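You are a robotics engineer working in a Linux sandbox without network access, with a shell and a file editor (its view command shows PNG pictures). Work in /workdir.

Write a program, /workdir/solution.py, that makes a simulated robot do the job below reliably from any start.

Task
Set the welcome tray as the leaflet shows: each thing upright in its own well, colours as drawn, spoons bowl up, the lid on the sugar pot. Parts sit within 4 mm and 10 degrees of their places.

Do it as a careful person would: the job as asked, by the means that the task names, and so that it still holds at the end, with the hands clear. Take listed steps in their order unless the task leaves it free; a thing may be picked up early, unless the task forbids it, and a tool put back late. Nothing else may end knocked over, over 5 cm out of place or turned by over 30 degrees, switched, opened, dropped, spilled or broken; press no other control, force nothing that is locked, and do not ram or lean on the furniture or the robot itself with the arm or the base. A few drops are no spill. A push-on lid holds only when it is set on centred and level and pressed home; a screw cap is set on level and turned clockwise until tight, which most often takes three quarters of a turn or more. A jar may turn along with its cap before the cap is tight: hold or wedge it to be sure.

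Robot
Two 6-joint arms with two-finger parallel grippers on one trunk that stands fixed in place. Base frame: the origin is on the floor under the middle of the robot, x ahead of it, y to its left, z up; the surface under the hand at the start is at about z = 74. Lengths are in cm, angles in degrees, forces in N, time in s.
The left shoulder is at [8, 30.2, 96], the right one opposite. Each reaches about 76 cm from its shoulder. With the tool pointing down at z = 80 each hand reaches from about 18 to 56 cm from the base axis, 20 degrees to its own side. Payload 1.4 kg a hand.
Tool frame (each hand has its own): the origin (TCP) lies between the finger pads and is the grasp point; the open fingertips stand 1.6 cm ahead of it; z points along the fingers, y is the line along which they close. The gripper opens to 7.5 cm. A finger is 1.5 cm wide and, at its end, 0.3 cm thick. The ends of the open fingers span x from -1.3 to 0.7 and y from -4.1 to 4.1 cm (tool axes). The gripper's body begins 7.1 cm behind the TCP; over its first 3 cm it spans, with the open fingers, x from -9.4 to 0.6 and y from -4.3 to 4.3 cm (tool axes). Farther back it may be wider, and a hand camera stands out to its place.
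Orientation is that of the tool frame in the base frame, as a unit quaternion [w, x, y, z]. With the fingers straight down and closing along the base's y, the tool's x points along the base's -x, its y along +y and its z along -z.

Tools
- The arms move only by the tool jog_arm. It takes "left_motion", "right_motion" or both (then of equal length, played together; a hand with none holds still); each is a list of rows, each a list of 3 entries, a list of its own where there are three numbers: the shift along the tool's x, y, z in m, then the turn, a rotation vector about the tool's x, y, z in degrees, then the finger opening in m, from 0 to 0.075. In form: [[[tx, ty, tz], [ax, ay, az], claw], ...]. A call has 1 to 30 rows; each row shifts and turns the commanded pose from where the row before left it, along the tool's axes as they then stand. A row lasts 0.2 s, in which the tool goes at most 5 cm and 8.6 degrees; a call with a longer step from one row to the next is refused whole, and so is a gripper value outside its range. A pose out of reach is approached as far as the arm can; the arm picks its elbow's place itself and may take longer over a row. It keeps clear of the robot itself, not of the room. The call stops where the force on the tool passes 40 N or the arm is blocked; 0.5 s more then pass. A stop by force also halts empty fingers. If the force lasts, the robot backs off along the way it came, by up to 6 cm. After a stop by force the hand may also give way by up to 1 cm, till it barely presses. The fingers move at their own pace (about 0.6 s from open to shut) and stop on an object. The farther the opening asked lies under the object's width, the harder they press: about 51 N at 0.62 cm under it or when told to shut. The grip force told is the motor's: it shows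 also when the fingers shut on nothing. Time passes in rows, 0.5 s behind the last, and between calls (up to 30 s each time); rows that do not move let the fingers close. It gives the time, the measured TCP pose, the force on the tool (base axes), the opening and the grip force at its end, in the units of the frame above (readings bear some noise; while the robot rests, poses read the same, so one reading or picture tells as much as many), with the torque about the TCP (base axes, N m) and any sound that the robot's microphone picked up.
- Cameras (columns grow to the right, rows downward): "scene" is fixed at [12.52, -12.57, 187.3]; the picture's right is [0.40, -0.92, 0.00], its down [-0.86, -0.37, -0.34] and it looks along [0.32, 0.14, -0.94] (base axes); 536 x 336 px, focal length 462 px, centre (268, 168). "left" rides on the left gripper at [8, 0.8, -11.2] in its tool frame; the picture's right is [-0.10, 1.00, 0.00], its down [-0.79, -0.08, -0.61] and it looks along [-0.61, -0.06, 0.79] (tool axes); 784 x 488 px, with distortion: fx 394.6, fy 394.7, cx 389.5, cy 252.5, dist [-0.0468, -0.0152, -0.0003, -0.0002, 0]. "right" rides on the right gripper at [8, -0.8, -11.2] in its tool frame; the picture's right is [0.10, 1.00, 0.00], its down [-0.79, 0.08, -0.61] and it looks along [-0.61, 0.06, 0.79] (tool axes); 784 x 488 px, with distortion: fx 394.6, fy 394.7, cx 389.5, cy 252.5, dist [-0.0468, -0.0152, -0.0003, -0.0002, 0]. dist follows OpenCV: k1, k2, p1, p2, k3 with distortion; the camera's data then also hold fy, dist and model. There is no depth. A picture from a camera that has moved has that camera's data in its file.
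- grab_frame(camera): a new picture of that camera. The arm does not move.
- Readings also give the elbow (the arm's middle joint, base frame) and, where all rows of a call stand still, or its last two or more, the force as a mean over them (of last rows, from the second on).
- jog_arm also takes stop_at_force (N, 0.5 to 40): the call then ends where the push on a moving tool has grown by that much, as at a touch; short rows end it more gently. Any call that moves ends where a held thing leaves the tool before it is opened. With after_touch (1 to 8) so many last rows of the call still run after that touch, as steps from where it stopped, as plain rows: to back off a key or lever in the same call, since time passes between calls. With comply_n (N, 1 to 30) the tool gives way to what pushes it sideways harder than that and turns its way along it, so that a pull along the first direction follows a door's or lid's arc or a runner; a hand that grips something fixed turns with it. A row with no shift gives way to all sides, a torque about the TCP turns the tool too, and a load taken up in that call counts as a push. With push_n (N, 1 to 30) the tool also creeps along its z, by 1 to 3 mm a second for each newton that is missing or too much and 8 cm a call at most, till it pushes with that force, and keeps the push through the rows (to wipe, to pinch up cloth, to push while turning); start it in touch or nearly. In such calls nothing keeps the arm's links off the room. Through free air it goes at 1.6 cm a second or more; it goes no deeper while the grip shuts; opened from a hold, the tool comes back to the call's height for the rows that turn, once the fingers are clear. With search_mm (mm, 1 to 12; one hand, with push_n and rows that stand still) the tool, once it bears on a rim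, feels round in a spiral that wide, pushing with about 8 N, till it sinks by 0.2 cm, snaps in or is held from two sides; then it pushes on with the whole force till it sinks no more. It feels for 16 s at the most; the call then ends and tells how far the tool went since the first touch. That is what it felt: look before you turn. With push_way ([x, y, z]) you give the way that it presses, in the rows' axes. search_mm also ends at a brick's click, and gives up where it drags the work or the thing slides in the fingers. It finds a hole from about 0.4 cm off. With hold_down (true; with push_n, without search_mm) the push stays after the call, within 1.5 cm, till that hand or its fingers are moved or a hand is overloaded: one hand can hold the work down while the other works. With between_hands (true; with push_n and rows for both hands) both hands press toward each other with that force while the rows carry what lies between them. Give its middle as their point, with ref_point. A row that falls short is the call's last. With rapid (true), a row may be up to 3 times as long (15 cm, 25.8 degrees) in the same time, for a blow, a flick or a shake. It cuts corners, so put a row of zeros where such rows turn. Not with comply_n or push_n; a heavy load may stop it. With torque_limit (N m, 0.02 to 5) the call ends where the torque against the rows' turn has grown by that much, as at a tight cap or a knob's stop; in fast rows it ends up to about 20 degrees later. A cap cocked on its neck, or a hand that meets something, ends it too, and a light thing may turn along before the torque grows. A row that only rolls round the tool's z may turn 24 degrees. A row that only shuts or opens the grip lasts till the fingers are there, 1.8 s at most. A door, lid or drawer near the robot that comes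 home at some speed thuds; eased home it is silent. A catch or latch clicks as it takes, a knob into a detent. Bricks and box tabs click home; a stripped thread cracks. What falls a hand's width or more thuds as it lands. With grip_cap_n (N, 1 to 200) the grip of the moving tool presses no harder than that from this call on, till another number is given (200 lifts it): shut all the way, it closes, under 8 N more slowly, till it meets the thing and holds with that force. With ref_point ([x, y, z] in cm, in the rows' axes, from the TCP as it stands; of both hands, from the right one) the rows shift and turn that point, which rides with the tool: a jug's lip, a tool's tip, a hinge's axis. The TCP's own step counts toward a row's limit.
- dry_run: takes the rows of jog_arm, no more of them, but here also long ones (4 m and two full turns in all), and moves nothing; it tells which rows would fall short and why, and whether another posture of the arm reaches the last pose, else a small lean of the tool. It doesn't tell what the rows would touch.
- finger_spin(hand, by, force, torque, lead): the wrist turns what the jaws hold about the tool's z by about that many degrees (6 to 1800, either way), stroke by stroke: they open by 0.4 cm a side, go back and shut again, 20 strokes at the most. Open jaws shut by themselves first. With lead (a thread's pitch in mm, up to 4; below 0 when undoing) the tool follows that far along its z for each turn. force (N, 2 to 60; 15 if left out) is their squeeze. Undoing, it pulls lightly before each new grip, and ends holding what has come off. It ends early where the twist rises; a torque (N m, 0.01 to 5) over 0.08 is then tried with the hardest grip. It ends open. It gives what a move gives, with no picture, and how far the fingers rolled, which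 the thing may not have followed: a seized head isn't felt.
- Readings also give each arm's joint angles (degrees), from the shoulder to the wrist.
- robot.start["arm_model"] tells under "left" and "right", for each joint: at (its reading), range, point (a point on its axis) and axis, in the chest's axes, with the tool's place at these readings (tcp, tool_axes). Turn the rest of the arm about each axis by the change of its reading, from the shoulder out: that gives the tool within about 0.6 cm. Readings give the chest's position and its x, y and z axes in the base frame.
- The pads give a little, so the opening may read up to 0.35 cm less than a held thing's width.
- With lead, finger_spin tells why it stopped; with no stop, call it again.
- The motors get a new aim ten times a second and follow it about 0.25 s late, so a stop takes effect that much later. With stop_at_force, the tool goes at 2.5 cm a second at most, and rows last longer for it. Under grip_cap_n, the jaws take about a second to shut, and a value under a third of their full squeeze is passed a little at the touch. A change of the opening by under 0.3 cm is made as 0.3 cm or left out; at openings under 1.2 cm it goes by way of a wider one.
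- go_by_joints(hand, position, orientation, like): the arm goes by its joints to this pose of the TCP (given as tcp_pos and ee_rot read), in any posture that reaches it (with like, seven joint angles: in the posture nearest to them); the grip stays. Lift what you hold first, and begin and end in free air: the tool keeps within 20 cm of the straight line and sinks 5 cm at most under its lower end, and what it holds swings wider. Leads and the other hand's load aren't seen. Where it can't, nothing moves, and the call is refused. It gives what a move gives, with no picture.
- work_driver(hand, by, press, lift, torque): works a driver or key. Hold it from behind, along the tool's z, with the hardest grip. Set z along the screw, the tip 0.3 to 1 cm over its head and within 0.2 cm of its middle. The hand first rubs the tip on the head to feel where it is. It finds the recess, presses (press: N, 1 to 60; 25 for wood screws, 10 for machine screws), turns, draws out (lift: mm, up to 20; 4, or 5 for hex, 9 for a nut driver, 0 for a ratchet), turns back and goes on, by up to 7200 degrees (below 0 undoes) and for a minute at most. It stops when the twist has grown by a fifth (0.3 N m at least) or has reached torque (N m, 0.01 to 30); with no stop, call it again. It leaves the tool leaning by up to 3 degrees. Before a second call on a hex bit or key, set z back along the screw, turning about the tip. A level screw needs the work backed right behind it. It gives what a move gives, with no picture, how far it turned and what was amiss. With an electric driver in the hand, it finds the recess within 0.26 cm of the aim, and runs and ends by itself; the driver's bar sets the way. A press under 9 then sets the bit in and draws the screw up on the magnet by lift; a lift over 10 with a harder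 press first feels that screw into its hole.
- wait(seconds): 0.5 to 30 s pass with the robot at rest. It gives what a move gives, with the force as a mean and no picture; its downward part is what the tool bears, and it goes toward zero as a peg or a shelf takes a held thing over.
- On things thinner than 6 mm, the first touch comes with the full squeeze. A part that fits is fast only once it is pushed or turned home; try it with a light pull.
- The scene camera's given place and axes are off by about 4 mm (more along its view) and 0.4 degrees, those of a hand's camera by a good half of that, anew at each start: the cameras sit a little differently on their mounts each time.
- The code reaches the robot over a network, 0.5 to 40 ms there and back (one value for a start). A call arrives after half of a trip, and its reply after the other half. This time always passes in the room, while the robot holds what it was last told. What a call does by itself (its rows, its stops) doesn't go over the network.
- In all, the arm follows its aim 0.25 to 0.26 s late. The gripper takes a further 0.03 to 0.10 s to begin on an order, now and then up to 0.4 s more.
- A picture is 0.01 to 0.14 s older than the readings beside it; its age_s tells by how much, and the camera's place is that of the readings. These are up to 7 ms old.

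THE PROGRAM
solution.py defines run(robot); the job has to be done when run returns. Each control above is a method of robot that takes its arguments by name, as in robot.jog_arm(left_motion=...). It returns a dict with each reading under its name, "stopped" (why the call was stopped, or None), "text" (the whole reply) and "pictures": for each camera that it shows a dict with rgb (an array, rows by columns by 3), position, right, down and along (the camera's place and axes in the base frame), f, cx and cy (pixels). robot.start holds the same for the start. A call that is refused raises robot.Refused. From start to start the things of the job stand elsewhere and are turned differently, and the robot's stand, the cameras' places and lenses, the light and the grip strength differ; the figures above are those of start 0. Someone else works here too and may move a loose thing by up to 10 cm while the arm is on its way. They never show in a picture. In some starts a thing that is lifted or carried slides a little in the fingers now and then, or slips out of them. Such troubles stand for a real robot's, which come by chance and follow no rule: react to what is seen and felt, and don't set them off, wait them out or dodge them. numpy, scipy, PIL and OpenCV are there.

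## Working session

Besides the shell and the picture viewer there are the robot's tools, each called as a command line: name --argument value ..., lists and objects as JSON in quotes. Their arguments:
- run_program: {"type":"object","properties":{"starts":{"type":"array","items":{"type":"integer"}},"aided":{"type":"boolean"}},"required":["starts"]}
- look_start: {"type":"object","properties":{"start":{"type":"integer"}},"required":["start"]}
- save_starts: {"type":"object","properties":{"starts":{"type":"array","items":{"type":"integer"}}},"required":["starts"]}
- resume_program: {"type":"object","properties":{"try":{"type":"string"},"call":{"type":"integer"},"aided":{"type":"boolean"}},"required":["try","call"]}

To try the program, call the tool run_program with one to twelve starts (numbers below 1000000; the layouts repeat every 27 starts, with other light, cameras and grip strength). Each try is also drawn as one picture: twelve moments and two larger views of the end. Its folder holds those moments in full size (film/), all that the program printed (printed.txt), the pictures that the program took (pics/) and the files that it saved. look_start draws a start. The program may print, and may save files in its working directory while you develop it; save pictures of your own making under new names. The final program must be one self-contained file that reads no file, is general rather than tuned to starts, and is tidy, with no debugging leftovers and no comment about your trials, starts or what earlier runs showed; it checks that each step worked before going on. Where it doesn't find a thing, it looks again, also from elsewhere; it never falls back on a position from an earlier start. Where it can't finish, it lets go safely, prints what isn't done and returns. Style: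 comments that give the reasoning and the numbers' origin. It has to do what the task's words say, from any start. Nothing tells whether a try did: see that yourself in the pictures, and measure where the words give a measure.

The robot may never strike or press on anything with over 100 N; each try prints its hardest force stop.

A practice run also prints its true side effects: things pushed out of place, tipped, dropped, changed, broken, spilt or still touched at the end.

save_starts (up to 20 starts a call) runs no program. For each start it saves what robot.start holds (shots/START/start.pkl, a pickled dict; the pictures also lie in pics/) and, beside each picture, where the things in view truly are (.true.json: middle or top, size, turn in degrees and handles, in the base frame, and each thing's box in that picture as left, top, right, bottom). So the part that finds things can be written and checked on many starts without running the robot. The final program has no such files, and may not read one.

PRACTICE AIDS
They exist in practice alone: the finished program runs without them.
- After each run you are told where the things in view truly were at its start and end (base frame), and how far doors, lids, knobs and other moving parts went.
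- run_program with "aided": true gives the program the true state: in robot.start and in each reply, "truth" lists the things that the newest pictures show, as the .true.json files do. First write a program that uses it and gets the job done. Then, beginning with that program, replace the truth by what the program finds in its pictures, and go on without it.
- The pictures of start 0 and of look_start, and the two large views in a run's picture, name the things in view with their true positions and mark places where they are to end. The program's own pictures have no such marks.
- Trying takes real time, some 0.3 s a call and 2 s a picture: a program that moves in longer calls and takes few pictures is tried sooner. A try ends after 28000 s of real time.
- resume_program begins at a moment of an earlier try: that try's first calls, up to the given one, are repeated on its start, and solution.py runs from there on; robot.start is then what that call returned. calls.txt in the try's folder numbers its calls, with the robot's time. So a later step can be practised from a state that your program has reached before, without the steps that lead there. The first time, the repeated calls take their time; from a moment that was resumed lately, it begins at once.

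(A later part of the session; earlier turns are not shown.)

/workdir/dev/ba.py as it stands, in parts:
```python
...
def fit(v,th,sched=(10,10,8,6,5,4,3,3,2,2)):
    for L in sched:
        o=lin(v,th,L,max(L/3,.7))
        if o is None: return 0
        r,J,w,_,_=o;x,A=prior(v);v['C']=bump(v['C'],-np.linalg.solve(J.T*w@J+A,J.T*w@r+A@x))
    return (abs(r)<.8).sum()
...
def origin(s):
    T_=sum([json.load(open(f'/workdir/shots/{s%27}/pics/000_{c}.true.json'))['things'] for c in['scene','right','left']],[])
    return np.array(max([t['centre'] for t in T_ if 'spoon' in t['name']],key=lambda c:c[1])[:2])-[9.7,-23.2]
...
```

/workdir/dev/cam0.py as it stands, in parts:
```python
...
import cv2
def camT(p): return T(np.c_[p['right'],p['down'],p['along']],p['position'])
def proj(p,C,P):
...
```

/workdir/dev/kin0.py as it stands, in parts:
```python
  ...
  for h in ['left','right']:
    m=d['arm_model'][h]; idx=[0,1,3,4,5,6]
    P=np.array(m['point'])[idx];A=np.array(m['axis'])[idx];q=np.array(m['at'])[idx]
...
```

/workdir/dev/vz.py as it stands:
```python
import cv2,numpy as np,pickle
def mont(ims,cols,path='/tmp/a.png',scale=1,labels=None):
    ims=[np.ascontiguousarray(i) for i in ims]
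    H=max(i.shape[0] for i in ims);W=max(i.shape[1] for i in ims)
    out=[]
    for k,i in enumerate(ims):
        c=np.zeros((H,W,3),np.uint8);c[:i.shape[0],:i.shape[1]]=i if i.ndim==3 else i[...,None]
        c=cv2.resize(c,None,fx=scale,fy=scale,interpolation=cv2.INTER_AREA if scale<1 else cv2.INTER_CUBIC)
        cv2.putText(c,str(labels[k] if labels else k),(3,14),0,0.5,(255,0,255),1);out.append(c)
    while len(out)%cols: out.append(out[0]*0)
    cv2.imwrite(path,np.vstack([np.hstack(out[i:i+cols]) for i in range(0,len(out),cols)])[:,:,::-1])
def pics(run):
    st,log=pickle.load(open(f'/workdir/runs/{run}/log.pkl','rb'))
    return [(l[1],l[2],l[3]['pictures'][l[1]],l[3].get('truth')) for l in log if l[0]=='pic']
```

```bash
cd /workdir/src; cat > 10_geometry.py <<'E'
"""Sets the welcome tray as its leaflet shows.

The tray is the measuring standard: its wells have a known layout, so every picture that shows
some of it tells where the hand's camera truly is.  These sightings calibrate each arm while it
works.  Things are found by colour and measured by fitting their outlines.  A planner chooses a
grip that suits both the place where a thing stands and its well; where there is none (the thing
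lies on its side, or only the other arm reaches the well) it sets the thing down on the mat first.

Lengths are in cm and angles in degrees.  Poses are 4 x 4 matrices in the tray's frame: origin
under the tray's middle, axes and heights as in the base frame.  A small displacement is six
numbers: a shift, then a rotation vector about the pose's own origin, both along the tray's axes.
"""
import itertools

import cv2
import numpy as np
from scipy.spatial import ConvexHull
from scipy.spatial.transform import Rotation

X, Y, Z = np.eye(3)


class Trouble(Exception):
    """A step did not work; the caller looks again and tries anew."""


# ---------------------------------------------------------------------------------- geometry

def turn(axis, angle):
    """Pose (or array of poses) that turns about a unit axis."""
    a = np.radians(np.asarray(angle, float))[..., None, None]
    k = np.zeros((4, 4))
    k[:3, :3] = skew(axis)
    return np.eye(4) + np.sin(a) * k + (1 - np.cos(a)) * (k @ k)


def shift(x=0.0, y=0.0, z=0.0):
    """Pose (or array of poses) that only shifts."""
    p = np.stack(np.broadcast_arrays(x, y, z), -1)
    m = np.tile(np.eye(4), p.shape[:-1] + (1, 1))
    m[..., :3, 3] = p
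    return m


def skew(v):
    return np.array([[0, -v[2], v[1]], [v[2], 0, -v[0]], [-v[1], v[0], 0.0]])


def inv(m):
    return np.linalg.inv(m)


def apply(m, points):
    return points @ np.swapaxes(m[..., :3, :3], -1, -2) + (m[..., None, :3, 3] if m.ndim > 2 else m[:3, 3])


def unit(v):
    return v / (np.linalg.norm(v, axis=-1, keepdims=True) + 1e-12)


def angle_between(a, b):
    return np.degrees(np.arccos(np.clip((unit(a) * unit(b)).sum(-1), -1, 1)))


def nudge(m, step):
    """The pose after a small displacement."""
    out = np.eye(4)
    out[:3, :3] = cv2.Rodrigues(np.radians(step[3:]))[0] @ m[:3, :3]
    out[:3, 3] = m[:3, 3] + step[:3]
    return out


def between(a, b):
    """The displacement that leads from pose a to pose b."""
    spin = Rotation.from_matrix(b[:3, :3] @ a[:3, :3].T).as_rotvec(degrees=True)
    return np.r_[b[:3, 3] - a[:3, 3], spin]


def lever(arm):
    """Maps a displacement about one point to the same displacement about a point `arm` from it."""
    m = np.eye(6)
    m[:3, 3:] = -skew(arm) * np.radians(1)
    return m


def spread(cm, degrees):
    """Covariance of a displacement; each argument is one number or one per axis."""
    return np.diag(np.r_[np.broadcast_to(cm, 3), np.broadcast_to(degrees, 3)] ** 2.0)


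def grid(*axes):
    """All combinations of the given values, one row each."""
    return np.stack([a.ravel() for a in np.meshgrid(*axes, indexing="ij")], -1).astype(float)


class Solid:
    """A convex body, given by its corners."""

    def __init__(self, corners, colour=None):
        self.corners = np.asarray(corners, float)
        self.planes = np.unique(ConvexHull(self.corners).equations.round(5), axis=0)
        self.colour = colour

    def hides(self, pose, eye, points, grow=0.0):
        """Which points lie behind this body, seen from the eye."""
        back = inv(pose)
        eye, rays = apply(back, eye), (points - eye) @ back[:3, :3].T
        slope = rays @ self.planes[:, :3].T
        room = grow - self.planes[:, :3] @ eye - self.planes[:, 3]
        with np.errstate(divide="ignore", invalid="ignore"):
            reach = room / slope
        enter = np.where(slope < 0, reach, 0).max(1)
        leave = np.where(slope >= 0, reach, 1).min(1)
        return (enter < leave) & (enter < 1)


def block(x, y, z, colour=None):
    return Solid(grid(x, y, z), colour)


def lathe(profile, colour=None):
    """A round body from (radius, height) pairs; 32 sides stay within 0.15 mm of a circle."""
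    a = np.linspace(0, 2 * np.pi, 32, endpoint=False)
    return Solid(np.vstack([np.c_[r * np.cos(a), r * np.sin(a), np.full(32, z)] for r, z in profile]), colour)


# -------------------------------------------------------------------------------- kinematics
# Link lengths and ranges are those of robot.start["arm_model"].  The joints are counted here
# the same way for both arms: swing (to the left), shoulder, elbow, wrist pitch, wrist side
# swing (to the left) and roll; with all of them at zero the tool points straight ahead.

SIDE = {"left": 1, "right": -1}
UPPER_ARM, FOREARM, ELBOW_OFFSET, WRIST, HAND, CRANK = 26.4, 24.5, 6.0, 7.4, 16.63, 4.4
REACH = UPPER_ARM + np.hypot(FOREARM, ELBOW_OFFSET)
# The elbow is kept 12 degrees from straight (which is at -76): there the arm cannot be steered.
JOINT_LOW = np.array([-125.0, -85, -64, -88, -85, -118])
JOINT_HIGH = np.array([125.0, 116, 84, 88, 85, 118])
TOOL_AT_ZERO = shift(HAND, 0, -CRANK) @ turn(Y, 90)


def forward(q):
    """Frames of the six joints and the tool, in the frame of the arm's foot."""
    q = np.moveaxis(np.asarray(q, float), -1, 0)
    frames = [turn(Z, q[0])]
    for offset, axis, angle in (((2, 0, 0), Y, q[1]), ((0, 0, UPPER_ARM), Y, q[2]),
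                                ((FOREARM, 0, ELBOW_OFFSET), Y, q[3]), ((WRIST, 0, 0), Z, q[4]),
                                ((0, 0, 0), X, q[5])):
        frames.append(frames[-1] @ shift(*offset) @ turn(axis, angle))
    return frames + [frames[-1] @ TOOL_AT_ZERO]


def bend_arm(out, up):
    """Shoulder and elbow angles that bring the wrist so far out and up; NaN beyond reach."""
    lower = REACH - UPPER_ARM
    with np.errstate(invalid="ignore"):
        bend = np.arccos((out ** 2 + up ** 2 - UPPER_ARM ** 2 - lower ** 2) / (2 * UPPER_ARM * lower))
    shoulder = np.arctan2(out, up) - np.arctan2(lower * np.sin(bend), UPPER_ARM + lower * np.cos(bend))
    return np.degrees(shoulder), np.degrees(bend + np.arctan2(ELBOW_OFFSET, FOREARM)) - 90


def inverse(tool):
    """Joint angles for tool poses in the frame of the arm's foot; NaN beyond reach."""
    x, z = tool[..., :3, 0], tool[..., :3, 2]
    w = tool[..., :3, 3] - HAND * z - CRANK * x
    swing = np.arctan2(w[..., 1], w[..., 0])
    out = np.stack([np.cos(swing), np.sin(swing), 0 * swing], -1)
    pitch = np.arctan2(-z[..., 2], (z * out).sum(-1))
    side = np.arcsin(np.clip((z * np.cross(Z, out)).sum(-1), -1, 1))
    shoulder, elbow = bend_arm((w * out).sum(-1) - 2 - WRIST * np.cos(pitch), w[..., 2] + WRIST * np.sin(pitch))
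    unrolled = -np.sin(pitch)[..., None] * out - np.cos(pitch)[..., None] * Z
    roll = np.arctan2((x * np.cross(z, unrolled)).sum(-1), (x * unrolled).sum(-1))
    swing, pitch, side, roll = np.degrees([swing, pitch, side, roll])
    return np.stack([swing, shoulder, elbow, pitch - shoulder - elbow, side, roll], -1)


def to_column(q):
    """Joint angles as swing, wrist out, wrist up, tool pitch, side swing, roll: good for paths."""
    q = np.moveaxis(np.asarray(q, float), -1, 0)
    a, b = np.radians(q[1]), np.radians(q[1] + q[2])
    out = UPPER_ARM * np.sin(a) + FOREARM * np.cos(b) + ELBOW_OFFSET * np.sin(b)
    up = UPPER_ARM * np.cos(a) - FOREARM * np.sin(b) + ELBOW_OFFSET * np.cos(b)
    return np.stack([q[0], out, up, q[1] + q[2] + q[3], q[4], q[5]], -1)


def from_column(c):
    c = np.moveaxis(np.asarray(c, float), -1, 0)
    shoulder, elbow = bend_arm(c[1], c[2])
    return np.stack([c[0], shoulder, elbow, c[3] - shoulder - elbow, c[4], c[5]], -1)
E
cat > 20_world.py <<'E'


# ------------------------------------------------------------------------- the fixed furniture
# All of it is measured from pictures, in the tray's frame.

TABLE_Z, MAT_Z, TRAY_Z, RACK_Z = 74.0, 75.2, 77.4, 77.2
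TRAY = ((-11.3, 11.3), (-18.0, 18.0))
MAT = ((-21.2, 11.0), (-42.9, 42.9))
RACK = ((7.4, 11.0), (-42.0, -20.5))
TABLE = ((-26.0, 40.0), (-56.0, 56.0))
FURNITURE = [block(*TRAY, (MAT_Z, TRAY_Z)), block(*MAT, (TABLE_Z, MAT_Z)), block(*RACK, (MAT_Z, RACK_Z))]
CLOTHS = ((14.0, 40.0), (-60.0, -2.0), 79.5)         # the duster and the shirts behind the mat
LEAFLET = np.array([0.864, -0.086, -0.497, 23.0])    # plane of its face, which leans back by 30 degrees
LEAFLET_SPAN = (1.0, 45.5)
PLATFORM = ((-9.0, 15.6), (-42.0, 42.0), 85.2)       # the arms' common foot plate, in the base frame

# The wells: x, y, then the radius, or half the length along x and along y.
WELLS = {
    "blue tea": (6.05, 14.2, 1.2, 2.4), "green tea": (6.05, 8.4, 1.2, 2.4), "yellow tea": (6.05, 2.6, 1.2, 2.4),
    "shortbread 1": (6.05, -3.6, 0.9, 1.6), "shortbread 2": (6.05, -8.0, 0.9, 1.6), "milk": (6.05, -14.2, 2.2),
    "card": (10.25, 2.0, 0.16, 4.6),
    "red jam": (-0.75, 14.2, 2.1), "orange jam": (-0.75, 8.0, 2.1), "purple jam": (-0.75, 1.8, 2.1),
    "pot": (-0.15, -5.4, 2.7), "spoon 1": (-0.55, -11.4, 0.2, 0.48), "spoon 2": (-0.55, -15.4, 0.2, 0.48),
    "gold capsule 1": (-7.55, 15.2, 1.63), "teal capsule 1": (-7.55, 10.2, 1.63),
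    "gold capsule 2": (-7.55, 5.2, 1.63), "teal capsule 2": (-7.55, 0.2, 1.63),
    "cup 1": (-7.35, -5.8, 2.92), "cup 2": (-7.35, -14.0, 2.92),
}


def landmark_edges():
    """Points on the wells' rims and the furniture's outlines.

    A row holds the point, the outward direction, how the colour changes going inward, and when
    the point is on the outline: 0 always, 1 if its side faces the camera, -1 if it faces away.
    """
    darker, redder, bluer = unit(np.array([[-1.0, -1, -1], [1, -0.2, -0.8], [-1, -0.4, -0.1]]))
    rows = []

    def sides(xs, ys, heights, changes, pitch):
        corners = np.array([(xs[0], ys[0]), (xs[0], ys[1]), (xs[1], ys[1]), (xs[1], ys[0]), (xs[0], ys[0])])
        for a, b, outward, change in zip(corners, corners[1:], (-X, Y, X, -Y), changes):
            count = int(np.ceil(np.linalg.norm(b - a) / pitch))
            for t, (z, when) in itertools.product((np.arange(count) + 0.5) / count, heights):
                if change is not None:
                    rows.append(np.r_[a + (b - a) * t, z, outward, change, when])

    for x, y, *size in WELLS.values():
        if len(size) == 1:
            for a in np.linspace(0, 2 * np.pi, 28, endpoint=False):
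                outward = np.array([np.cos(a), np.sin(a), 0])
                rows.append(np.r_[(x, y, TRAY_Z) + size[0] * outward, outward, darker, 0])
        else:
            sides((x - size[0], x + size[0]), (y - size[1], y + size[1]), [(TRAY_Z, 0)], [darker] * 4, 0.6)
    sides(*TRAY, [(TRAY_Z, -1), (MAT_Z, 1)], [redder, redder, darker, redder], 0.8)
    sides(*MAT, [(MAT_Z, -1), (TABLE_Z, 1)], [bluer] * 4, 1.0)
    sides(*RACK, [(RACK_Z, -1), (MAT_Z, 1)], [-bluer, -bluer, None, None], 1.0)
    return np.array(rows)


LANDMARKS = landmark_edges()


# ------------------------------------------------------------------------------------ the hand
# A finger as seen from the other hand's camera: at each z of the tool, the x of its back edge
# and its thickness.  Its front edge is straight.

FINGER = np.array([(1.6, -0.3, 0.25), (-0.4, -1.8, 0.8), (-2.4, -3.7, 1.6), (-4.4, -6.3, 2.5),
                   (-5.0, -9.6, 2.7), (-6.5, -9.6, 2.7)])
FINGER_FRONT = 0.65
FULLY_OPEN = 7.5


def finger_corners(width, side, sections):
    return np.array([(x, side * (width / 2 + y), z) for z, back, thick in sections
                     for x in (back, FINGER_FRONT) for y in (0, thick)])


def hand_balls(width):
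    """Balls (x, y, z, radius) that cover the hand: points on the fingers, larger ones behind."""
    balls = []
    for z in (1.6, 1.1, 0.6, 0.1, -0.4, -1.0, -1.7, -2.4, -3.4, -4.4, -5.0):
        back, thick = (np.interp(-z, -FINGER[:, 0], FINGER[:, k]) for k in (1, 2))
        for x in np.linspace(back, FINGER_FRONT, int(np.ceil((FINGER_FRONT - back) / 1.7)) + 1):
            balls += [(x, side * (width / 2 + y), z, 0) for side in (1, -1) for y in (0, thick)]
    balls += [(x, y, -7.5, 1.2) for x in (-8.6, -6, -3, -0.4) for y in (-3.6, -1.2, 1.2, 3.6)]     # slide rail
    balls += [(-8.3, 0, -9.6, 1.9)] + [(-CRANK, 0, z, 3.0) for z in (-11, -14, -17)]              # motors
    balls += [(x, 0, -12, 0.9) for x in (0, 1.5, 3, 4.5, 6)]                                       # camera rod
    balls += [(8.3, y, -12, 1.8) for y in (-0.8, 0.8)]                                             # camera
    return np.array(balls, float)


class Obstacles:
    """The room as upright prisms with rounded corners, so that straight up is always free."""

    def __init__(self, prisms):
        """A prism is x, y, heading, half length, half width, rounding radius, top."""
        self.prisms = np.array(prisms, float).reshape(-1, 7)

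    def distance(self, points):
        """From each point to the nearest prism or the leaflet; negative inside."""
        flat = points.reshape(-1, 3).astype(np.float32)
        near = np.maximum(-(flat @ LEAFLET[:3] + LEAFLET[3]) - 0.7,
                          np.maximum(LEAFLET_SPAN[0] - flat[:, 1], flat[:, 1] - LEAFLET_SPAN[1]))
        near = np.minimum(near, flat[:, 2] - TABLE_Z)
        for x, y, heading, a, b, radius, top in self.prisms.tolist():
            size = np.hypot(a, b) + radius + 3
            i = np.nonzero((flat[:, 2] < top + 3) & (abs(flat[:, 0] - x) < size) & (abs(flat[:, 1] - y) < size))[0]
            dx, dy, dz = (flat[i] - np.float32([x, y, top])).T
            c, s = np.cos(np.radians(heading)), np.sin(np.radians(heading))
            u, v = abs(c * dx + s * dy) - a, abs(c * dy - s * dx) - b
            side = np.hypot(np.maximum(u, 0), np.maximum(v, 0)) + np.minimum(np.maximum(u, v), 0) - radius
            gap = np.hypot(np.maximum(side, 0), np.maximum(dz, 0)) + np.minimum(np.maximum(side, dz), 0)
            near[i] = np.minimum(near[i], gap)
        return np.minimum(near, 3).reshape(points.shape[:-1])

    def clearance(self, poses, balls):
        """The least room (up to 1 cm or more) around balls that ride on each of the poses."""
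        return (self.distance(apply(poses, balls[:, :3])) - balls[:, 3]).min(-1)


def prism(xs, ys, top, frame=np.eye(4)):
    x, y, _ = apply(frame, np.array([np.mean(xs), np.mean(ys), 0]))
    return (x, y, np.degrees(np.arctan2(frame[1, 0], frame[0, 0])), np.ptp(xs) / 2, np.ptp(ys) / 2, 0, top)
E
cat > 30_camera.py <<'E'


# ----------------------------------------------------------------------------------- pictures

def camera_pose(picture):
    m = np.eye(4)
    m[:3] = np.c_[picture["right"], picture["down"], picture["along"], picture["position"]]
    return m


class Lens:
    def __init__(self, picture):
        self.focal = np.array([picture["f"], picture.get("fy", picture["f"])])
        self.centre = np.array([picture["cx"], picture["cy"]])
        self.dist = picture.get("dist", np.zeros(5))
        self.shape = picture["rgb"].shape[:2]

    def project(self, points):
        """Pixels of points in the camera's frame; those beside or behind it land off the picture."""
        depth = np.maximum(points[..., 2], 0.01)
        x, y = points[..., 0] / depth, points[..., 1] / depth
        k1, k2, p1, p2 = self.dist[:4]
        r2 = np.minimum(x * x + y * y, 2.5)
        gain = 1 + k1 * r2 + k2 * r2 * r2
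        bent = np.stack([x * gain + 2 * p1 * x * y + p2 * (r2 + 2 * x * x),
                         y * gain + p1 * (r2 + 2 * y * y) + 2 * p2 * x * y], -1)
        return np.clip(bent * self.focal + self.centre, -5000, 5000)

    def free_mask(self, mount=None, width=0.0, margin=5):
        """Pixels that neither the hand itself nor the picture's border spoil."""
        free = np.zeros(self.shape, np.uint8)
        free[1:-1, 1:-1] = 1
        if mount is not None:
            back = inv(mount)
            for side, k in itertools.product((1, -1), range(len(FINGER) - 1)):
                corners = self.project(apply(back, finger_corners(width, side, FINGER[k:k + 2])))
                cv2.fillConvexPoly(free, cv2.convexHull(corners.astype(np.int32)), 0)
            free[int(self.project(apply(back, np.array([FINGER_FRONT, 0, -5.0])))[1]):] = 0
        return cv2.erode(free, np.ones((2 * margin + 1,) * 2, np.uint8)) > 0


def lookup(image, pixels):
    """The image's values at the nearest pixels; its border stands for all that lies outside."""
    u = np.clip(np.rint(pixels[..., 0]), 0, image.shape[1] - 1).astype(int)
    v = np.clip(np.rint(pixels[..., 1]), 0, image.shape[0] - 1).astype(int)
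    return image[v, u]


def sample(image, pixels):
    """The image's values, interpolated, on a two-dimensional array of pixel positions."""
    return cv2.remap(image, pixels.astype(np.float32), None, cv2.INTER_LINEAR, borderMode=cv2.BORDER_REPLICATE)


class View:
    """A picture with the pose of its camera."""

    def __init__(self, picture, pose, mount=None, width=0.0):
        self.lens = Lens(picture)
        self.rgb = picture["rgb"]
        self.free = self.lens.free_mask(mount, width)
        self.pose = pose
        self.gain = np.ones(3)

    @property
    def eye(self):
        return self.pose[:3, 3]

    def project(self, points):
        return self.lens.project((points - self.eye) @ self.pose[:3, :3])

    def sees(self, points, blockers=()):
        """Which points are in the picture and behind none of the (solid, pose, margin) blockers."""
        seen = lookup(self.free, self.project(points))
        for solid, pose, grow in blockers:
            if seen.any():
                seen[seen] = ~solid.hides(pose, self.eye, points[seen], grow)
        return seen

    def edges(self, points, along, outward, span, strength):
        """Looks for an edge within `span` pixels across each point of an outline.

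        strength(change, spots) rates the relative change of colour, going inward, at each spot.
        Gives each edge's pixel, its direction across, and a weight that is 0 where there is none.
        """
        pixels = self.project(points)
        tangent = unit(self.project(points + 0.01 * along) - pixels)
        across = np.c_[-tangent[:, 1], tangent[:, 0]]
        across *= np.sign(((self.project(points + 0.01 * outward) - pixels) * across).sum(1))[:, None]
        pitch = 0.5 if span < 8 else 1.0
        steps = np.arange(-span - 2 * pitch, span + 2.1 * pitch, pitch)
        spots = pixels[:, None] + steps[:, None] * across[:, None]
        colour = sum(sample(self.rgb, spots + k * tangent[:, None]).astype(np.float32) for k in (-1.5, 0, 1.5)) / 3
        # 10 grey levels keep the grain of dark parts from counting as a large relative change.
        change = (colour[:, :-2] - colour[:, 2:]) / (2 * pitch) / (colour.mean(1, keepdims=True) + 10)
        rating, steps = strength(change, spots[:, 1:-1], across), steps[1:-1]
        rating = rating * lookup(self.free, spots[:, 1:-1])
        peak = (rating[:, 1:-1] >= rating[:, :-2]) & (rating[:, 1:-1] >= rating[:, 2:])
        k = np.argmax(rating[:, 1:-1] * peak * np.exp(-0.5 * (steps[1:-1] / span) ** 2), 1) + 1
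        rows = np.arange(len(k))
        before, best, after = rating[rows, k - 1], rating[rows, k], rating[rows, k + 1]
        offset = steps[k] + pitch * np.clip(0.5 * (before - after) / np.minimum(before - 2 * best + after, -1e-6), -1, 1)
        weight = np.clip((best - 0.025) / 0.08, 0, 1) * peak[rows, k - 1]
        return pixels + offset[:, None] * across, across, weight

    def linearise(self, points, centre, found, across):
        """How far the points project from the edges found, and how that changes if they move together."""
        pixels = self.project(points)
        slope = np.stack([((self.project(points + 0.001 * axis) - pixels) * across).sum(1) for axis in (X, Y, Z)], 1) * 1000
        return ((pixels - found) * across).sum(1), np.c_[slope, np.cross(points - centre, slope) * np.radians(1)]


def robust(miss, weight, span):
    """Weights (1 / pixel squared) that fade for edges far off.

    Neighbouring points err together, so each counts as a third of a measurement.
    """
    sigma = max(span / 3.5, 0.6)
    return weight / (1 + (miss / sigma) ** 2) ** 2 / sigma ** 2 / 3


def narrowing(span):
    """Search widths, in pixels, from a first one down to the finest."""
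    spans = [span]
    while spans[-1] > 3:
        spans.append(spans[-1] * 0.72)
    return spans + [2.5]


def align(view, guess, doubt, blockers, tries=1):
    """Sets the view's pose so that the furniture's edges fit its picture.

    `guess` and its covariance `doubt` are what was known before.  With several tries the fit also
    starts from poses scattered accordingly.  Gives the information matrix of the picture alone and
    how many edge points fit, as a count and as a share of those in sight.
    """
    view.pose = guess
    points, outward, change, when = np.split(LANDMARKS, [3, 6, 9], axis=1)
    facing = np.sign(((view.eye - points) * outward).sum(1))
    keep = (when[:, 0] == 0) | (when[:, 0] == facing)
    for solid, pose, grow in blockers:
        keep[keep] = ~solid.hides(pose, view.eye, points[keep], grow)
    points, outward, change = points[keep], outward[keep], change[keep]
    firm = inv(doubt)
    wobble = np.sqrt(np.trace(doubt[:3, :3])) / 25 + np.radians(np.sqrt(np.trace(doubt[3:, 3:])))
    first_span = np.clip(1.5 * view.lens.focal[0] * wobble, 5, 20)
    scatter = np.random.default_rng(0).multivariate_normal(np.zeros(6), doubt, tries)
    scatter[0] = 0
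    best = (0, 0.0, guess, np.zeros((6, 6)))
    for step in scatter:
        view.pose = nudge(guess, step)
        for span in narrowing(first_span):
            i = view.sees(points)
            if i.sum() < 12:
                break
            found, across, weight = view.edges(points[i], np.cross(Z, outward[i]), outward[i], span,
                                               lambda c, *_: (c * change[i, None]).sum(-1))
            miss, slope = view.linearise(points[i], view.eye, found, across)
            w = robust(miss, weight, span)
            information = slope.T * w @ slope
            pull = slope.T * w @ miss - firm @ between(guess, view.pose)
            view.pose = nudge(view.pose, np.linalg.solve(information + firm, pull))
        else:
            fits = (abs(miss) < 1) & (weight > 0.1)
            if fits.sum() > best[0]:
                best = (fits.sum(), fits.mean(), view.pose, information)
    view.pose = best[2]
    return best[3], best[0], best[1]


def find_tray(picture):
    """The base frame's pose in the tray's frame, from the scene camera; None if the tray is hidden."""
    view = View(picture, camera_pose(picture))
    # Seen from above at one pixel a centimetre, the mat is bluish, the tray and the table reddish.
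    xs, ys = np.arange(-5.0, 100), np.arange(-100.0, 100)
    pixels = view.project(grid(xs, ys, [MAT_Z + 1])).reshape(len(xs), len(ys), 2)
    colour = sample(view.rgb, pixels).astype(np.float32)
    redness = np.clip((colour[..., 0] - colour[..., 2]) / (colour[..., 0] + colour[..., 2] + 30), -0.15, 0.15)
    plan = grid(np.arange(-25.0, 16), np.arange(-48.0, 49))
    pattern = np.where(inside(plan, MAT) & ~inside(plan, TRAY) & ~inside(plan, RACK), -1, 1).reshape(41, 97)
    match = cv2.matchTemplate(redness * lookup(view.free, pixels), (pattern - pattern.mean()).astype(np.float32), cv2.TM_CCORR)
    i, j = np.unravel_index(match.argmax(), match.shape)
    base = shift(-25 - xs[i], -48 - ys[j])
    guess = base @ camera_pose(picture)
    # The camera is off by 0.4 cm and 0.4 degrees; the tray's place and heading are still rough.
    carry = lever(guess[:3, 3] - (0, 0, TRAY_Z))
    rough = carry @ spread((1.5, 1.5, 0.01), (0.01, 0.01, 2)) @ carry.T
    doubt = rough + spread(0.4, 0.4)
    _, count, _ = align(view, guess, doubt, [(solid, np.eye(4), -0.1) for solid in FURNITURE], tries=30)
    if count < 150:
        return None
    step = inv(carry) @ rough @ inv(doubt) @ between(guess, view.pose)
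    return shift(step[0], step[1]) @ turn(Z, step[5]) @ base


def inside(points, area, margin=0.0):
    (x0, x1), (y0, y1) = area[:2]
    x, y = points[..., 0], points[..., 1]
    return (x > x0 - margin) & (x < x1 + margin) & (y > y0 - margin) & (y < y1 + margin)
E
cat > 50_arm.py <<'E'


# ------------------------------------------------------------------------------------- an arm

class Calibration:
    """Kalman filter for how an arm's true pose differs from what its motors read."""

    # Standard deviations beforehand, sized to the errors of some millimetres and 2 to 6 degrees.
    OFFSET, SAG, PLAY, FOOT, MOUNT, DRIFT = (slice(*s) for s in ((0, 6), (6, 12), (12, 18), (18, 24), (24, 30), (30, 36)))
    SIGMA = np.r_[1.2, 0.8, 0.8, 2.0, 2.0, 2.5,         # zero of each joint
                  0.01, 0.1, 0.1, 0.25, 0.25, 0.1,      # sag, in degrees per N m of the arm's weight
                  [0.07] * 6,                           # backlash
                  0.8, 0.8, 0.4, 0.5, 0.6, 0.6,         # the arm's foot against the tray
                  [0.25] * 3, [0.25] * 3,               # the camera on the hand
                  [0.04] * 3, [0.07] * 3]               # the rest, which changes with the posture

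    def __init__(self, foot):
        self.nominal_foot = foot
        self.state = np.zeros(len(self.SIGMA))
        self.doubt = np.diag(self.SIGMA ** 2)
        self.sightings = 0

    @property
    def foot(self):
        return nudge(self.nominal_foot, self.state[self.FOOT] + 0)

    @property
    def mount_error(self):
        return nudge(np.eye(4), self.state[self.MOUNT])

    @staticmethod
    def axes(frames):
        return np.stack([f[..., :3, k] for f, k in zip(frames, (2, 1, 1, 1, 2, 0))], -2)

    def weight_torques(self, frames):
        """Of the links' rough masses (kg) on each joint, in N m."""
        joints = np.stack([f[..., :3, 3] for f in frames[:6]], -2)
        hand = frames[5][..., :3, 3] + 6 * frames[5][..., :3, 0]
        loads = (((joints[..., 1, :] + joints[..., 2, :]) / 2, 1.5, 2), ((joints[..., 2, :] + joints[..., 3, :]) / 2, 1.0, 3),
                 (joints[..., 4, :], 0.5, 4), (hand, 1.0, 6))
        moment = sum(np.cross(at[..., None, :] - joints, -0.0981 * mass * Z) * (np.arange(6) < borne_by)[:, None]
                     for at, mass, borne_by in loads)
        return (moment * self.axes(frames)).sum(-1)

    def joint_error(self, q, play=0.0):
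        s = self.state
        return s[self.OFFSET] + s[self.SAG] * self.weight_torques(forward(q)) + s[self.PLAY] * play

    def predict(self, q, play, mount):
        """The camera's pose at the joint readings q, and its derivative by the state."""
        frames = [self.foot @ f for f in forward(q + self.joint_error(q, play))]
        tool = frames[6]
        camera = nudge(tool @ self.mount_error @ mount, self.state[self.DRIFT])
        eye = camera[:3, 3]
        joints = np.array([np.r_[np.cross(axis, eye - f[:3, 3]) * np.radians(1), axis]
                           for f, axis in zip(frames, self.axes(frames))]).T
        return camera, np.hstack([joints, joints * self.weight_torques(frames), joints * play, lever(eye - self.foot[:3, 3]),
                                  lever(eye - tool[:3, 3]) @ np.kron(np.eye(2), tool[:3, :3]), np.eye(6)])

    def moved(self, by):
        """What was learnt about the drift fades over some 30 degrees of joint travel."""
        keep = np.ones(len(self.state))
        keep[self.DRIFT] = np.exp(-np.linalg.norm(by) / 30)
        self.state *= keep
        self.doubt = self.doubt * np.outer(keep, keep) + np.diag(self.SIGMA ** 2 * (1 - keep ** 2))

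    def learn(self, slope, step, information):
        """Takes in a fit that moved the camera by `step` from the prediction."""
        # No picture is trusted beyond 0.2 mm and 0.04 degrees; the first ones less, as the
        # derivatives are still taken some degrees away from the truth.
        floor = spread(0.02, 0.04) * (100 if self.sightings < 2 else 1)
        before = slope @ self.doubt @ slope.T
        pull = (information + inv(before)) @ step
        gain = self.doubt @ slope.T @ inv(np.eye(6) + information @ (before + floor))
        self.state = self.state + gain @ pull
        self.doubt = self.doubt - gain @ information @ slope @ self.doubt
        self.doubt = (self.doubt + self.doubt.T) / 2
        self.sightings += 1


class Arm:
    """One arm.  `joints`, `tool` and all targets are true values; only `read` and `aim` are the motors'."""

    def __init__(self, robot, name, base):
        self.robot, self.name = robot, name
        self.foot_in_base = shift(6, 30 * SIDE[name], 96)
        self.calibration = Calibration(base @ self.foot_in_base)
        self.play = np.zeros(6)
        self.reply = robot.start
        self.read = self.aim = self.to_joints(self.reading())
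        self.width = self.opening = robot.start[name + "_width"]
        picture = robot.start["pictures"][name]
        self.lens = Lens(picture)
        self.given_mount = inv(self.reading()) @ camera_pose(picture)
        self.mount = self.given_mount       # the camera's true pose on the fingers' frame

    def reading(self):
        w, x, y, z = self.reply[self.name + "_ee_rot"]
        m = shift(*self.reply[self.name + "_tcp_pos"])
        m[:3, :3] = Rotation.from_quat([x, y, z, w]).as_matrix()
        return m

    def to_joints(self, tool_in_base):
        return inverse(inv(self.foot_in_base) @ tool_in_base)

    def note(self, read):
        """Takes a new joint reading.  Backlash changes sides within 0.3 degrees of travel."""
        self.play = np.clip(self.play + (read - self.read) / 0.3, -1, 1)
        self.calibration.moved(read - self.read)
        self.read = read

    @property
    def flange(self):
        """From the end of the kinematic chain to the fingers' frame."""
        return self.calibration.mount_error @ self.given_mount @ inv(self.mount)

    @property
    def tool(self):
        return self.calibration.predict(self.read, self.play, self.given_mount)[0] @ inv(self.mount)

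    @property
    def joints(self):
        return self.read + self.calibration.joint_error(self.read, self.play)

    def pose_at(self, q):
        return self.calibration.foot @ forward(q)[6] @ self.flange

    def solve(self, tools):
        return inverse(inv(self.calibration.foot) @ tools @ inv(self.flange))

    def slack(self, q):
        """Degrees to the nearest joint stop; -inf beyond reach."""
        read = q - self.calibration.state[Calibration.OFFSET]
        return np.nan_to_num(np.minimum(read - JOINT_LOW, JOINT_HIGH - read).min(-1), nan=-np.inf)

    def for_motors(self, q):
        return q - self.calibration.joint_error(q, self.play)

    def rows(self, aims, opening):
        tools = forward(np.vstack([self.aim, aims]))[6]
        steps = inv(tools[:-1]) @ tools[1:]
        spins = Rotation.from_matrix(steps[:, :3, :3]).as_rotvec(degrees=True)
        return [[(s[:3, 3] / 100).tolist(), r.tolist(), opening / 100] for s, r in zip(steps, spins)]

    def send(self, aims, opening=None, **options):
        """Plays motor aims, one a row; raises Trouble if the arm was stopped or fell short."""
        if opening is not None:
            self.opening = float(np.clip(opening, 0, FULLY_OPEN))
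        for k in range(0, len(aims), 30):
            part = aims[k:k + 30]
            self.reply = self.robot.jog_arm(**{self.name + "_motion": self.rows(part, self.opening)}, **options)
            self.width = self.reply[self.name + "_width"]
            self.note(self.to_joints(self.reading()))
            self.aim = part[-1]
            if self.reply["stopped"] or "out of reach" in self.reply["text"]:
                self.aim = self.read
                raise Trouble(f"the {self.name} arm was stopped: {self.reply['stopped'] or 'out of reach'}")

    def paced(self, path, pace):
        """Motor aims along a dense path of joint angles, `pace` cm (or 8 degrees) a row at most."""
        aims = np.vstack([self.aim, self.for_motors(path)])
        tools = forward(aims)[6]
        steps = inv(tools[:-1]) @ tools[1:]
        spin = np.degrees(Rotation.from_matrix(steps[:, :3, :3]).magnitude())
        time = np.r_[0, np.cumsum(np.maximum(np.linalg.norm(steps[:, :3, 3], axis=1) / pace, spin / 7.5) + 1e-6)]
        ticks = np.linspace(0, time[-1], int(np.ceil(time[-1])) + 1)[1:]
        return np.stack([np.interp(ticks, time, column) for column in aims.T], 1)

    def follow(self, path, pace=3.5, opening=None):
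        self.send(self.paced(path, pace), opening)

    def allows(self, path):
        """Whether the controller, which keeps the arm off the robot itself, would follow this path."""
        aims = self.paced(path, 2.5)
        aims = aims[np.unique(np.linspace(0, len(aims) - 1, 30).round().astype(int))]
        reply = self.robot.dry_run(**{self.name + "_motion": self.rows(aims, self.opening)})
        return "fall short" not in reply["text"]

    def look(self, blockers):
        """Takes a picture, finds the camera's true pose from it and improves the calibration."""
        picture = self.robot.grab_frame(camera=self.name)["pictures"][self.name]
        self.note(self.to_joints(camera_pose(picture) @ inv(self.given_mount)))
        cal = self.calibration
        guess, slope = cal.predict(self.read, self.play, self.given_mount)
        view = View(picture, guess, self.mount, self.width)
        doubt = slope @ cal.doubt @ slope.T
        unsure = np.sqrt(np.trace(doubt[3:, 3:]))
        information, count, share = align(view, guess, doubt, blockers, tries=60 if unsure > 2 else 8 if unsure > 0.6 else 1)
        # While the arm is uncalibrated, only a wide view of the wells rules out a false fit.
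        if share > 0.5 and count > (120 if unsure > 2 else 20):
            cal.learn(slope, between(guess, view.pose), information)
        view.pose, slope = cal.predict(self.read, self.play, self.given_mount)
        view.doubt = slope @ cal.doubt @ slope.T
        view.fit = (count, share, unsure, between(guess, view.pose))
        return view
E
cat > 60_survey_tmp.py <<'E'


def route(arm, start, end, room, balls, margin=1.5):
    """A dense path of joint angles between two postures that keeps clear of the room, or None."""
    a, b = to_column(start), to_column(end)
    t = np.linspace(0, 1, 41)[:, None]
    ends = room.clearance(arm.pose_at(np.array([start, end])), balls)
    for rise, pull_in, lead in ((0, 0, 0), (3, 0, 0.12), (6, 0, 0.2), (10, 4, 0.25), (14, 8, 0.3), (18, 14, 0.3)):
        across = np.clip((t - lead) / (1 - 2 * lead), 0, 1)
        hump = np.clip(np.minimum(t, 1 - t) / (lead + 0.1), 0, 1)
        c = a + (b - a) * across
        c[:, 2:3] += hump * (max(a[2], b[2]) + rise - c[:, 2:3]) * (rise > 0)
        c[:, 1:2] -= pull_in * np.sin(np.pi * across)
        c[:, 1] = np.minimum(c[:, 1], np.sqrt(np.maximum((REACH - 0.35) ** 2 - c[:, 2] ** 2, 0)))
        path = from_column(c)
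        offset = arm.calibration.state[Calibration.OFFSET]
        path[:, 3] = np.clip(path[:, 3], JOINT_LOW[3] + offset[3] + 1, JOINT_HIGH[3] + offset[3] - 1)
        path[0], path[-1] = start, end
        if arm.slack(path[1:-1]).min() < 0:
            continue
        wanted = np.minimum(margin, np.minimum(ends[0] - 0.05 + 10 * t[:, 0], ends[1] - 0.05 + 10 * (1 - t[:, 0])))
        if (room.clearance(arm.pose_at(path), balls) >= wanted).all():
            return path
    return None


class Survey:
    def __init__(self, robot):
        self.base = find_tray(robot.start["pictures"]["scene"])
        self.arms = {name: Arm(robot, name, self.base) for name in SIDE}
        self.blockers = [(s, np.eye(4), -0.1) for s in FURNITURE] + [(block(*PLATFORM[:2], (80, PLATFORM[2])), self.base, 0.5)]
        self.room = Obstacles([prism(*PLATFORM[:2], PLATFORM[2] + 4, self.base), prism(*TABLE, 87)])
        self.rng = np.random.default_rng(0)
        self.views = []

    def go(self, arm, q):
        path = route(arm, arm.joints, q, self.room, hand_balls(arm.width))
        if path is None or not arm.allows(path):
            return False
        arm.follow(path, 4.5)
        return True

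    def park(self, arm):
        return self.go(arm, from_column([50 * SIDE[arm.name], 27, 27, 80, 0, 0]))

    def cover(self, arm, points, need, most):
        s = SIDE[arm.name]
        low, high = np.array([-35, 14, 14, 55, -40, -112]), np.array([85, 51, 36, 120, 40, 112])
        c = self.rng.uniform(low, high, (6000, 6))
        c[:, 0] *= -s
        q = from_column(c)
        q = q[arm.slack(q) > 3]
        q = q[self.room.clearance(arm.pose_at(q), hand_balls(FULLY_OPEN)[::3]) > 1.1][:1200]
        cameras = arm.pose_at(q) @ arm.mount
        rays = points - cameras[:, None, :3, 3]
        free = arm.lens.free_mask(arm.mount, FULLY_OPEN, margin=22)
        quality = lookup(free, arm.lens.project(rays @ cameras[:, :3, :3])).astype(float)
        quality *= np.minimum(36 / np.linalg.norm(rays, axis=-1), 1) ** 2 * np.clip((62 - angle_between(rays, -Z)) / 22, 0, 1)
        over = apply(inv(self.base), points + rays / -rays[..., 2:] * -(PLATFORM[2] - points[:, 2:]))
        quality *= over[..., 0] > PLATFORM[0][1] + 1
        for _ in range(most):
            gain = np.minimum(quality, need).sum(1)
            if gain.max() < 0.012 * len(points):
                break
            travel = abs(q - arm.joints).max(1)
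            for k in np.argsort(-gain / (1 + travel / 400))[:10]:
                if self.go(arm, q[k]):
                    break
                quality[k] = 0
            self.views.append((arm.name, arm.look(self.blockers)))
            need = need - np.minimum(quality[k], need)
            quality *= np.clip(np.linalg.norm(cameras[:, :3, 3] - cameras[k, :3, 3], axis=1) / 12, 0, 1)[:, None]
        return need
E
cd ../dev; cat > build.py <<'E'
import sys,glob
parts=sorted(glob.glob('/workdir/src/*.py'))
s=''.join(open(p).read() for p in parts)
open('/workdir/dev/prog.py','w').write(s)
for t in sys.argv[1:]: s+='\n\n'+open(f'/workdir/dev/{t}.py').read()
open('/workdir/solution.py','w').write(s)
E
cat > t5.py <<'E'
from prog import *
import pickle,time,json
np.set_printoptions(precision=2,suppress=True)
from ba import origin
t=time.time();E=[]
for s in range(27):
    d=pickle.load(open(f'../shots/{s}/start.pkl','rb'));b=find_tray(d['pictures']['scene'])
    if b is None: print(s,None);continue
    B=inv(b);E.append(np.r_[B[:2,3]-origin(s)-[.14,-.16],np.degrees(B[1,0])])
E=np.array(E);print(len(E),E.mean(0),E.std(0),abs(E).max(0),time.time()-t)
E
python3 build.py; OMP_NUM_THREADS=1 python3 t5.py
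```

```text
27 [ 0.6  -0.28  0.06] [0.52 0.47 0.26] [1.49 1.21 0.66] 26.392931938171387
```

```bash
cd /workdir; ls; ls src dev runs; wc -l src/*
```

```text
dev
mont.py
pics
runs
shots
solution.py
src
start0
dev:
__pycache__
ba.pkl
ba.py
build.py
cam0.py
kin0.py
prog.py
t1.py
t2.py
t3.py
t4.py
t5.py
vz.py
xk.py

runs:
002_start1
004_start0
005_start11
005_start2
006_start2
007_start2

src:
10_geometry.py
20_world.py
30_camera.py
50_arm.py
60_survey_tmp.py
  188 src/10_geometry.py
  123 src/20_world.py
  198 src/30_camera.py
  195 src/50_arm.py
   73 src/60_survey_tmp.py
  777 total
```

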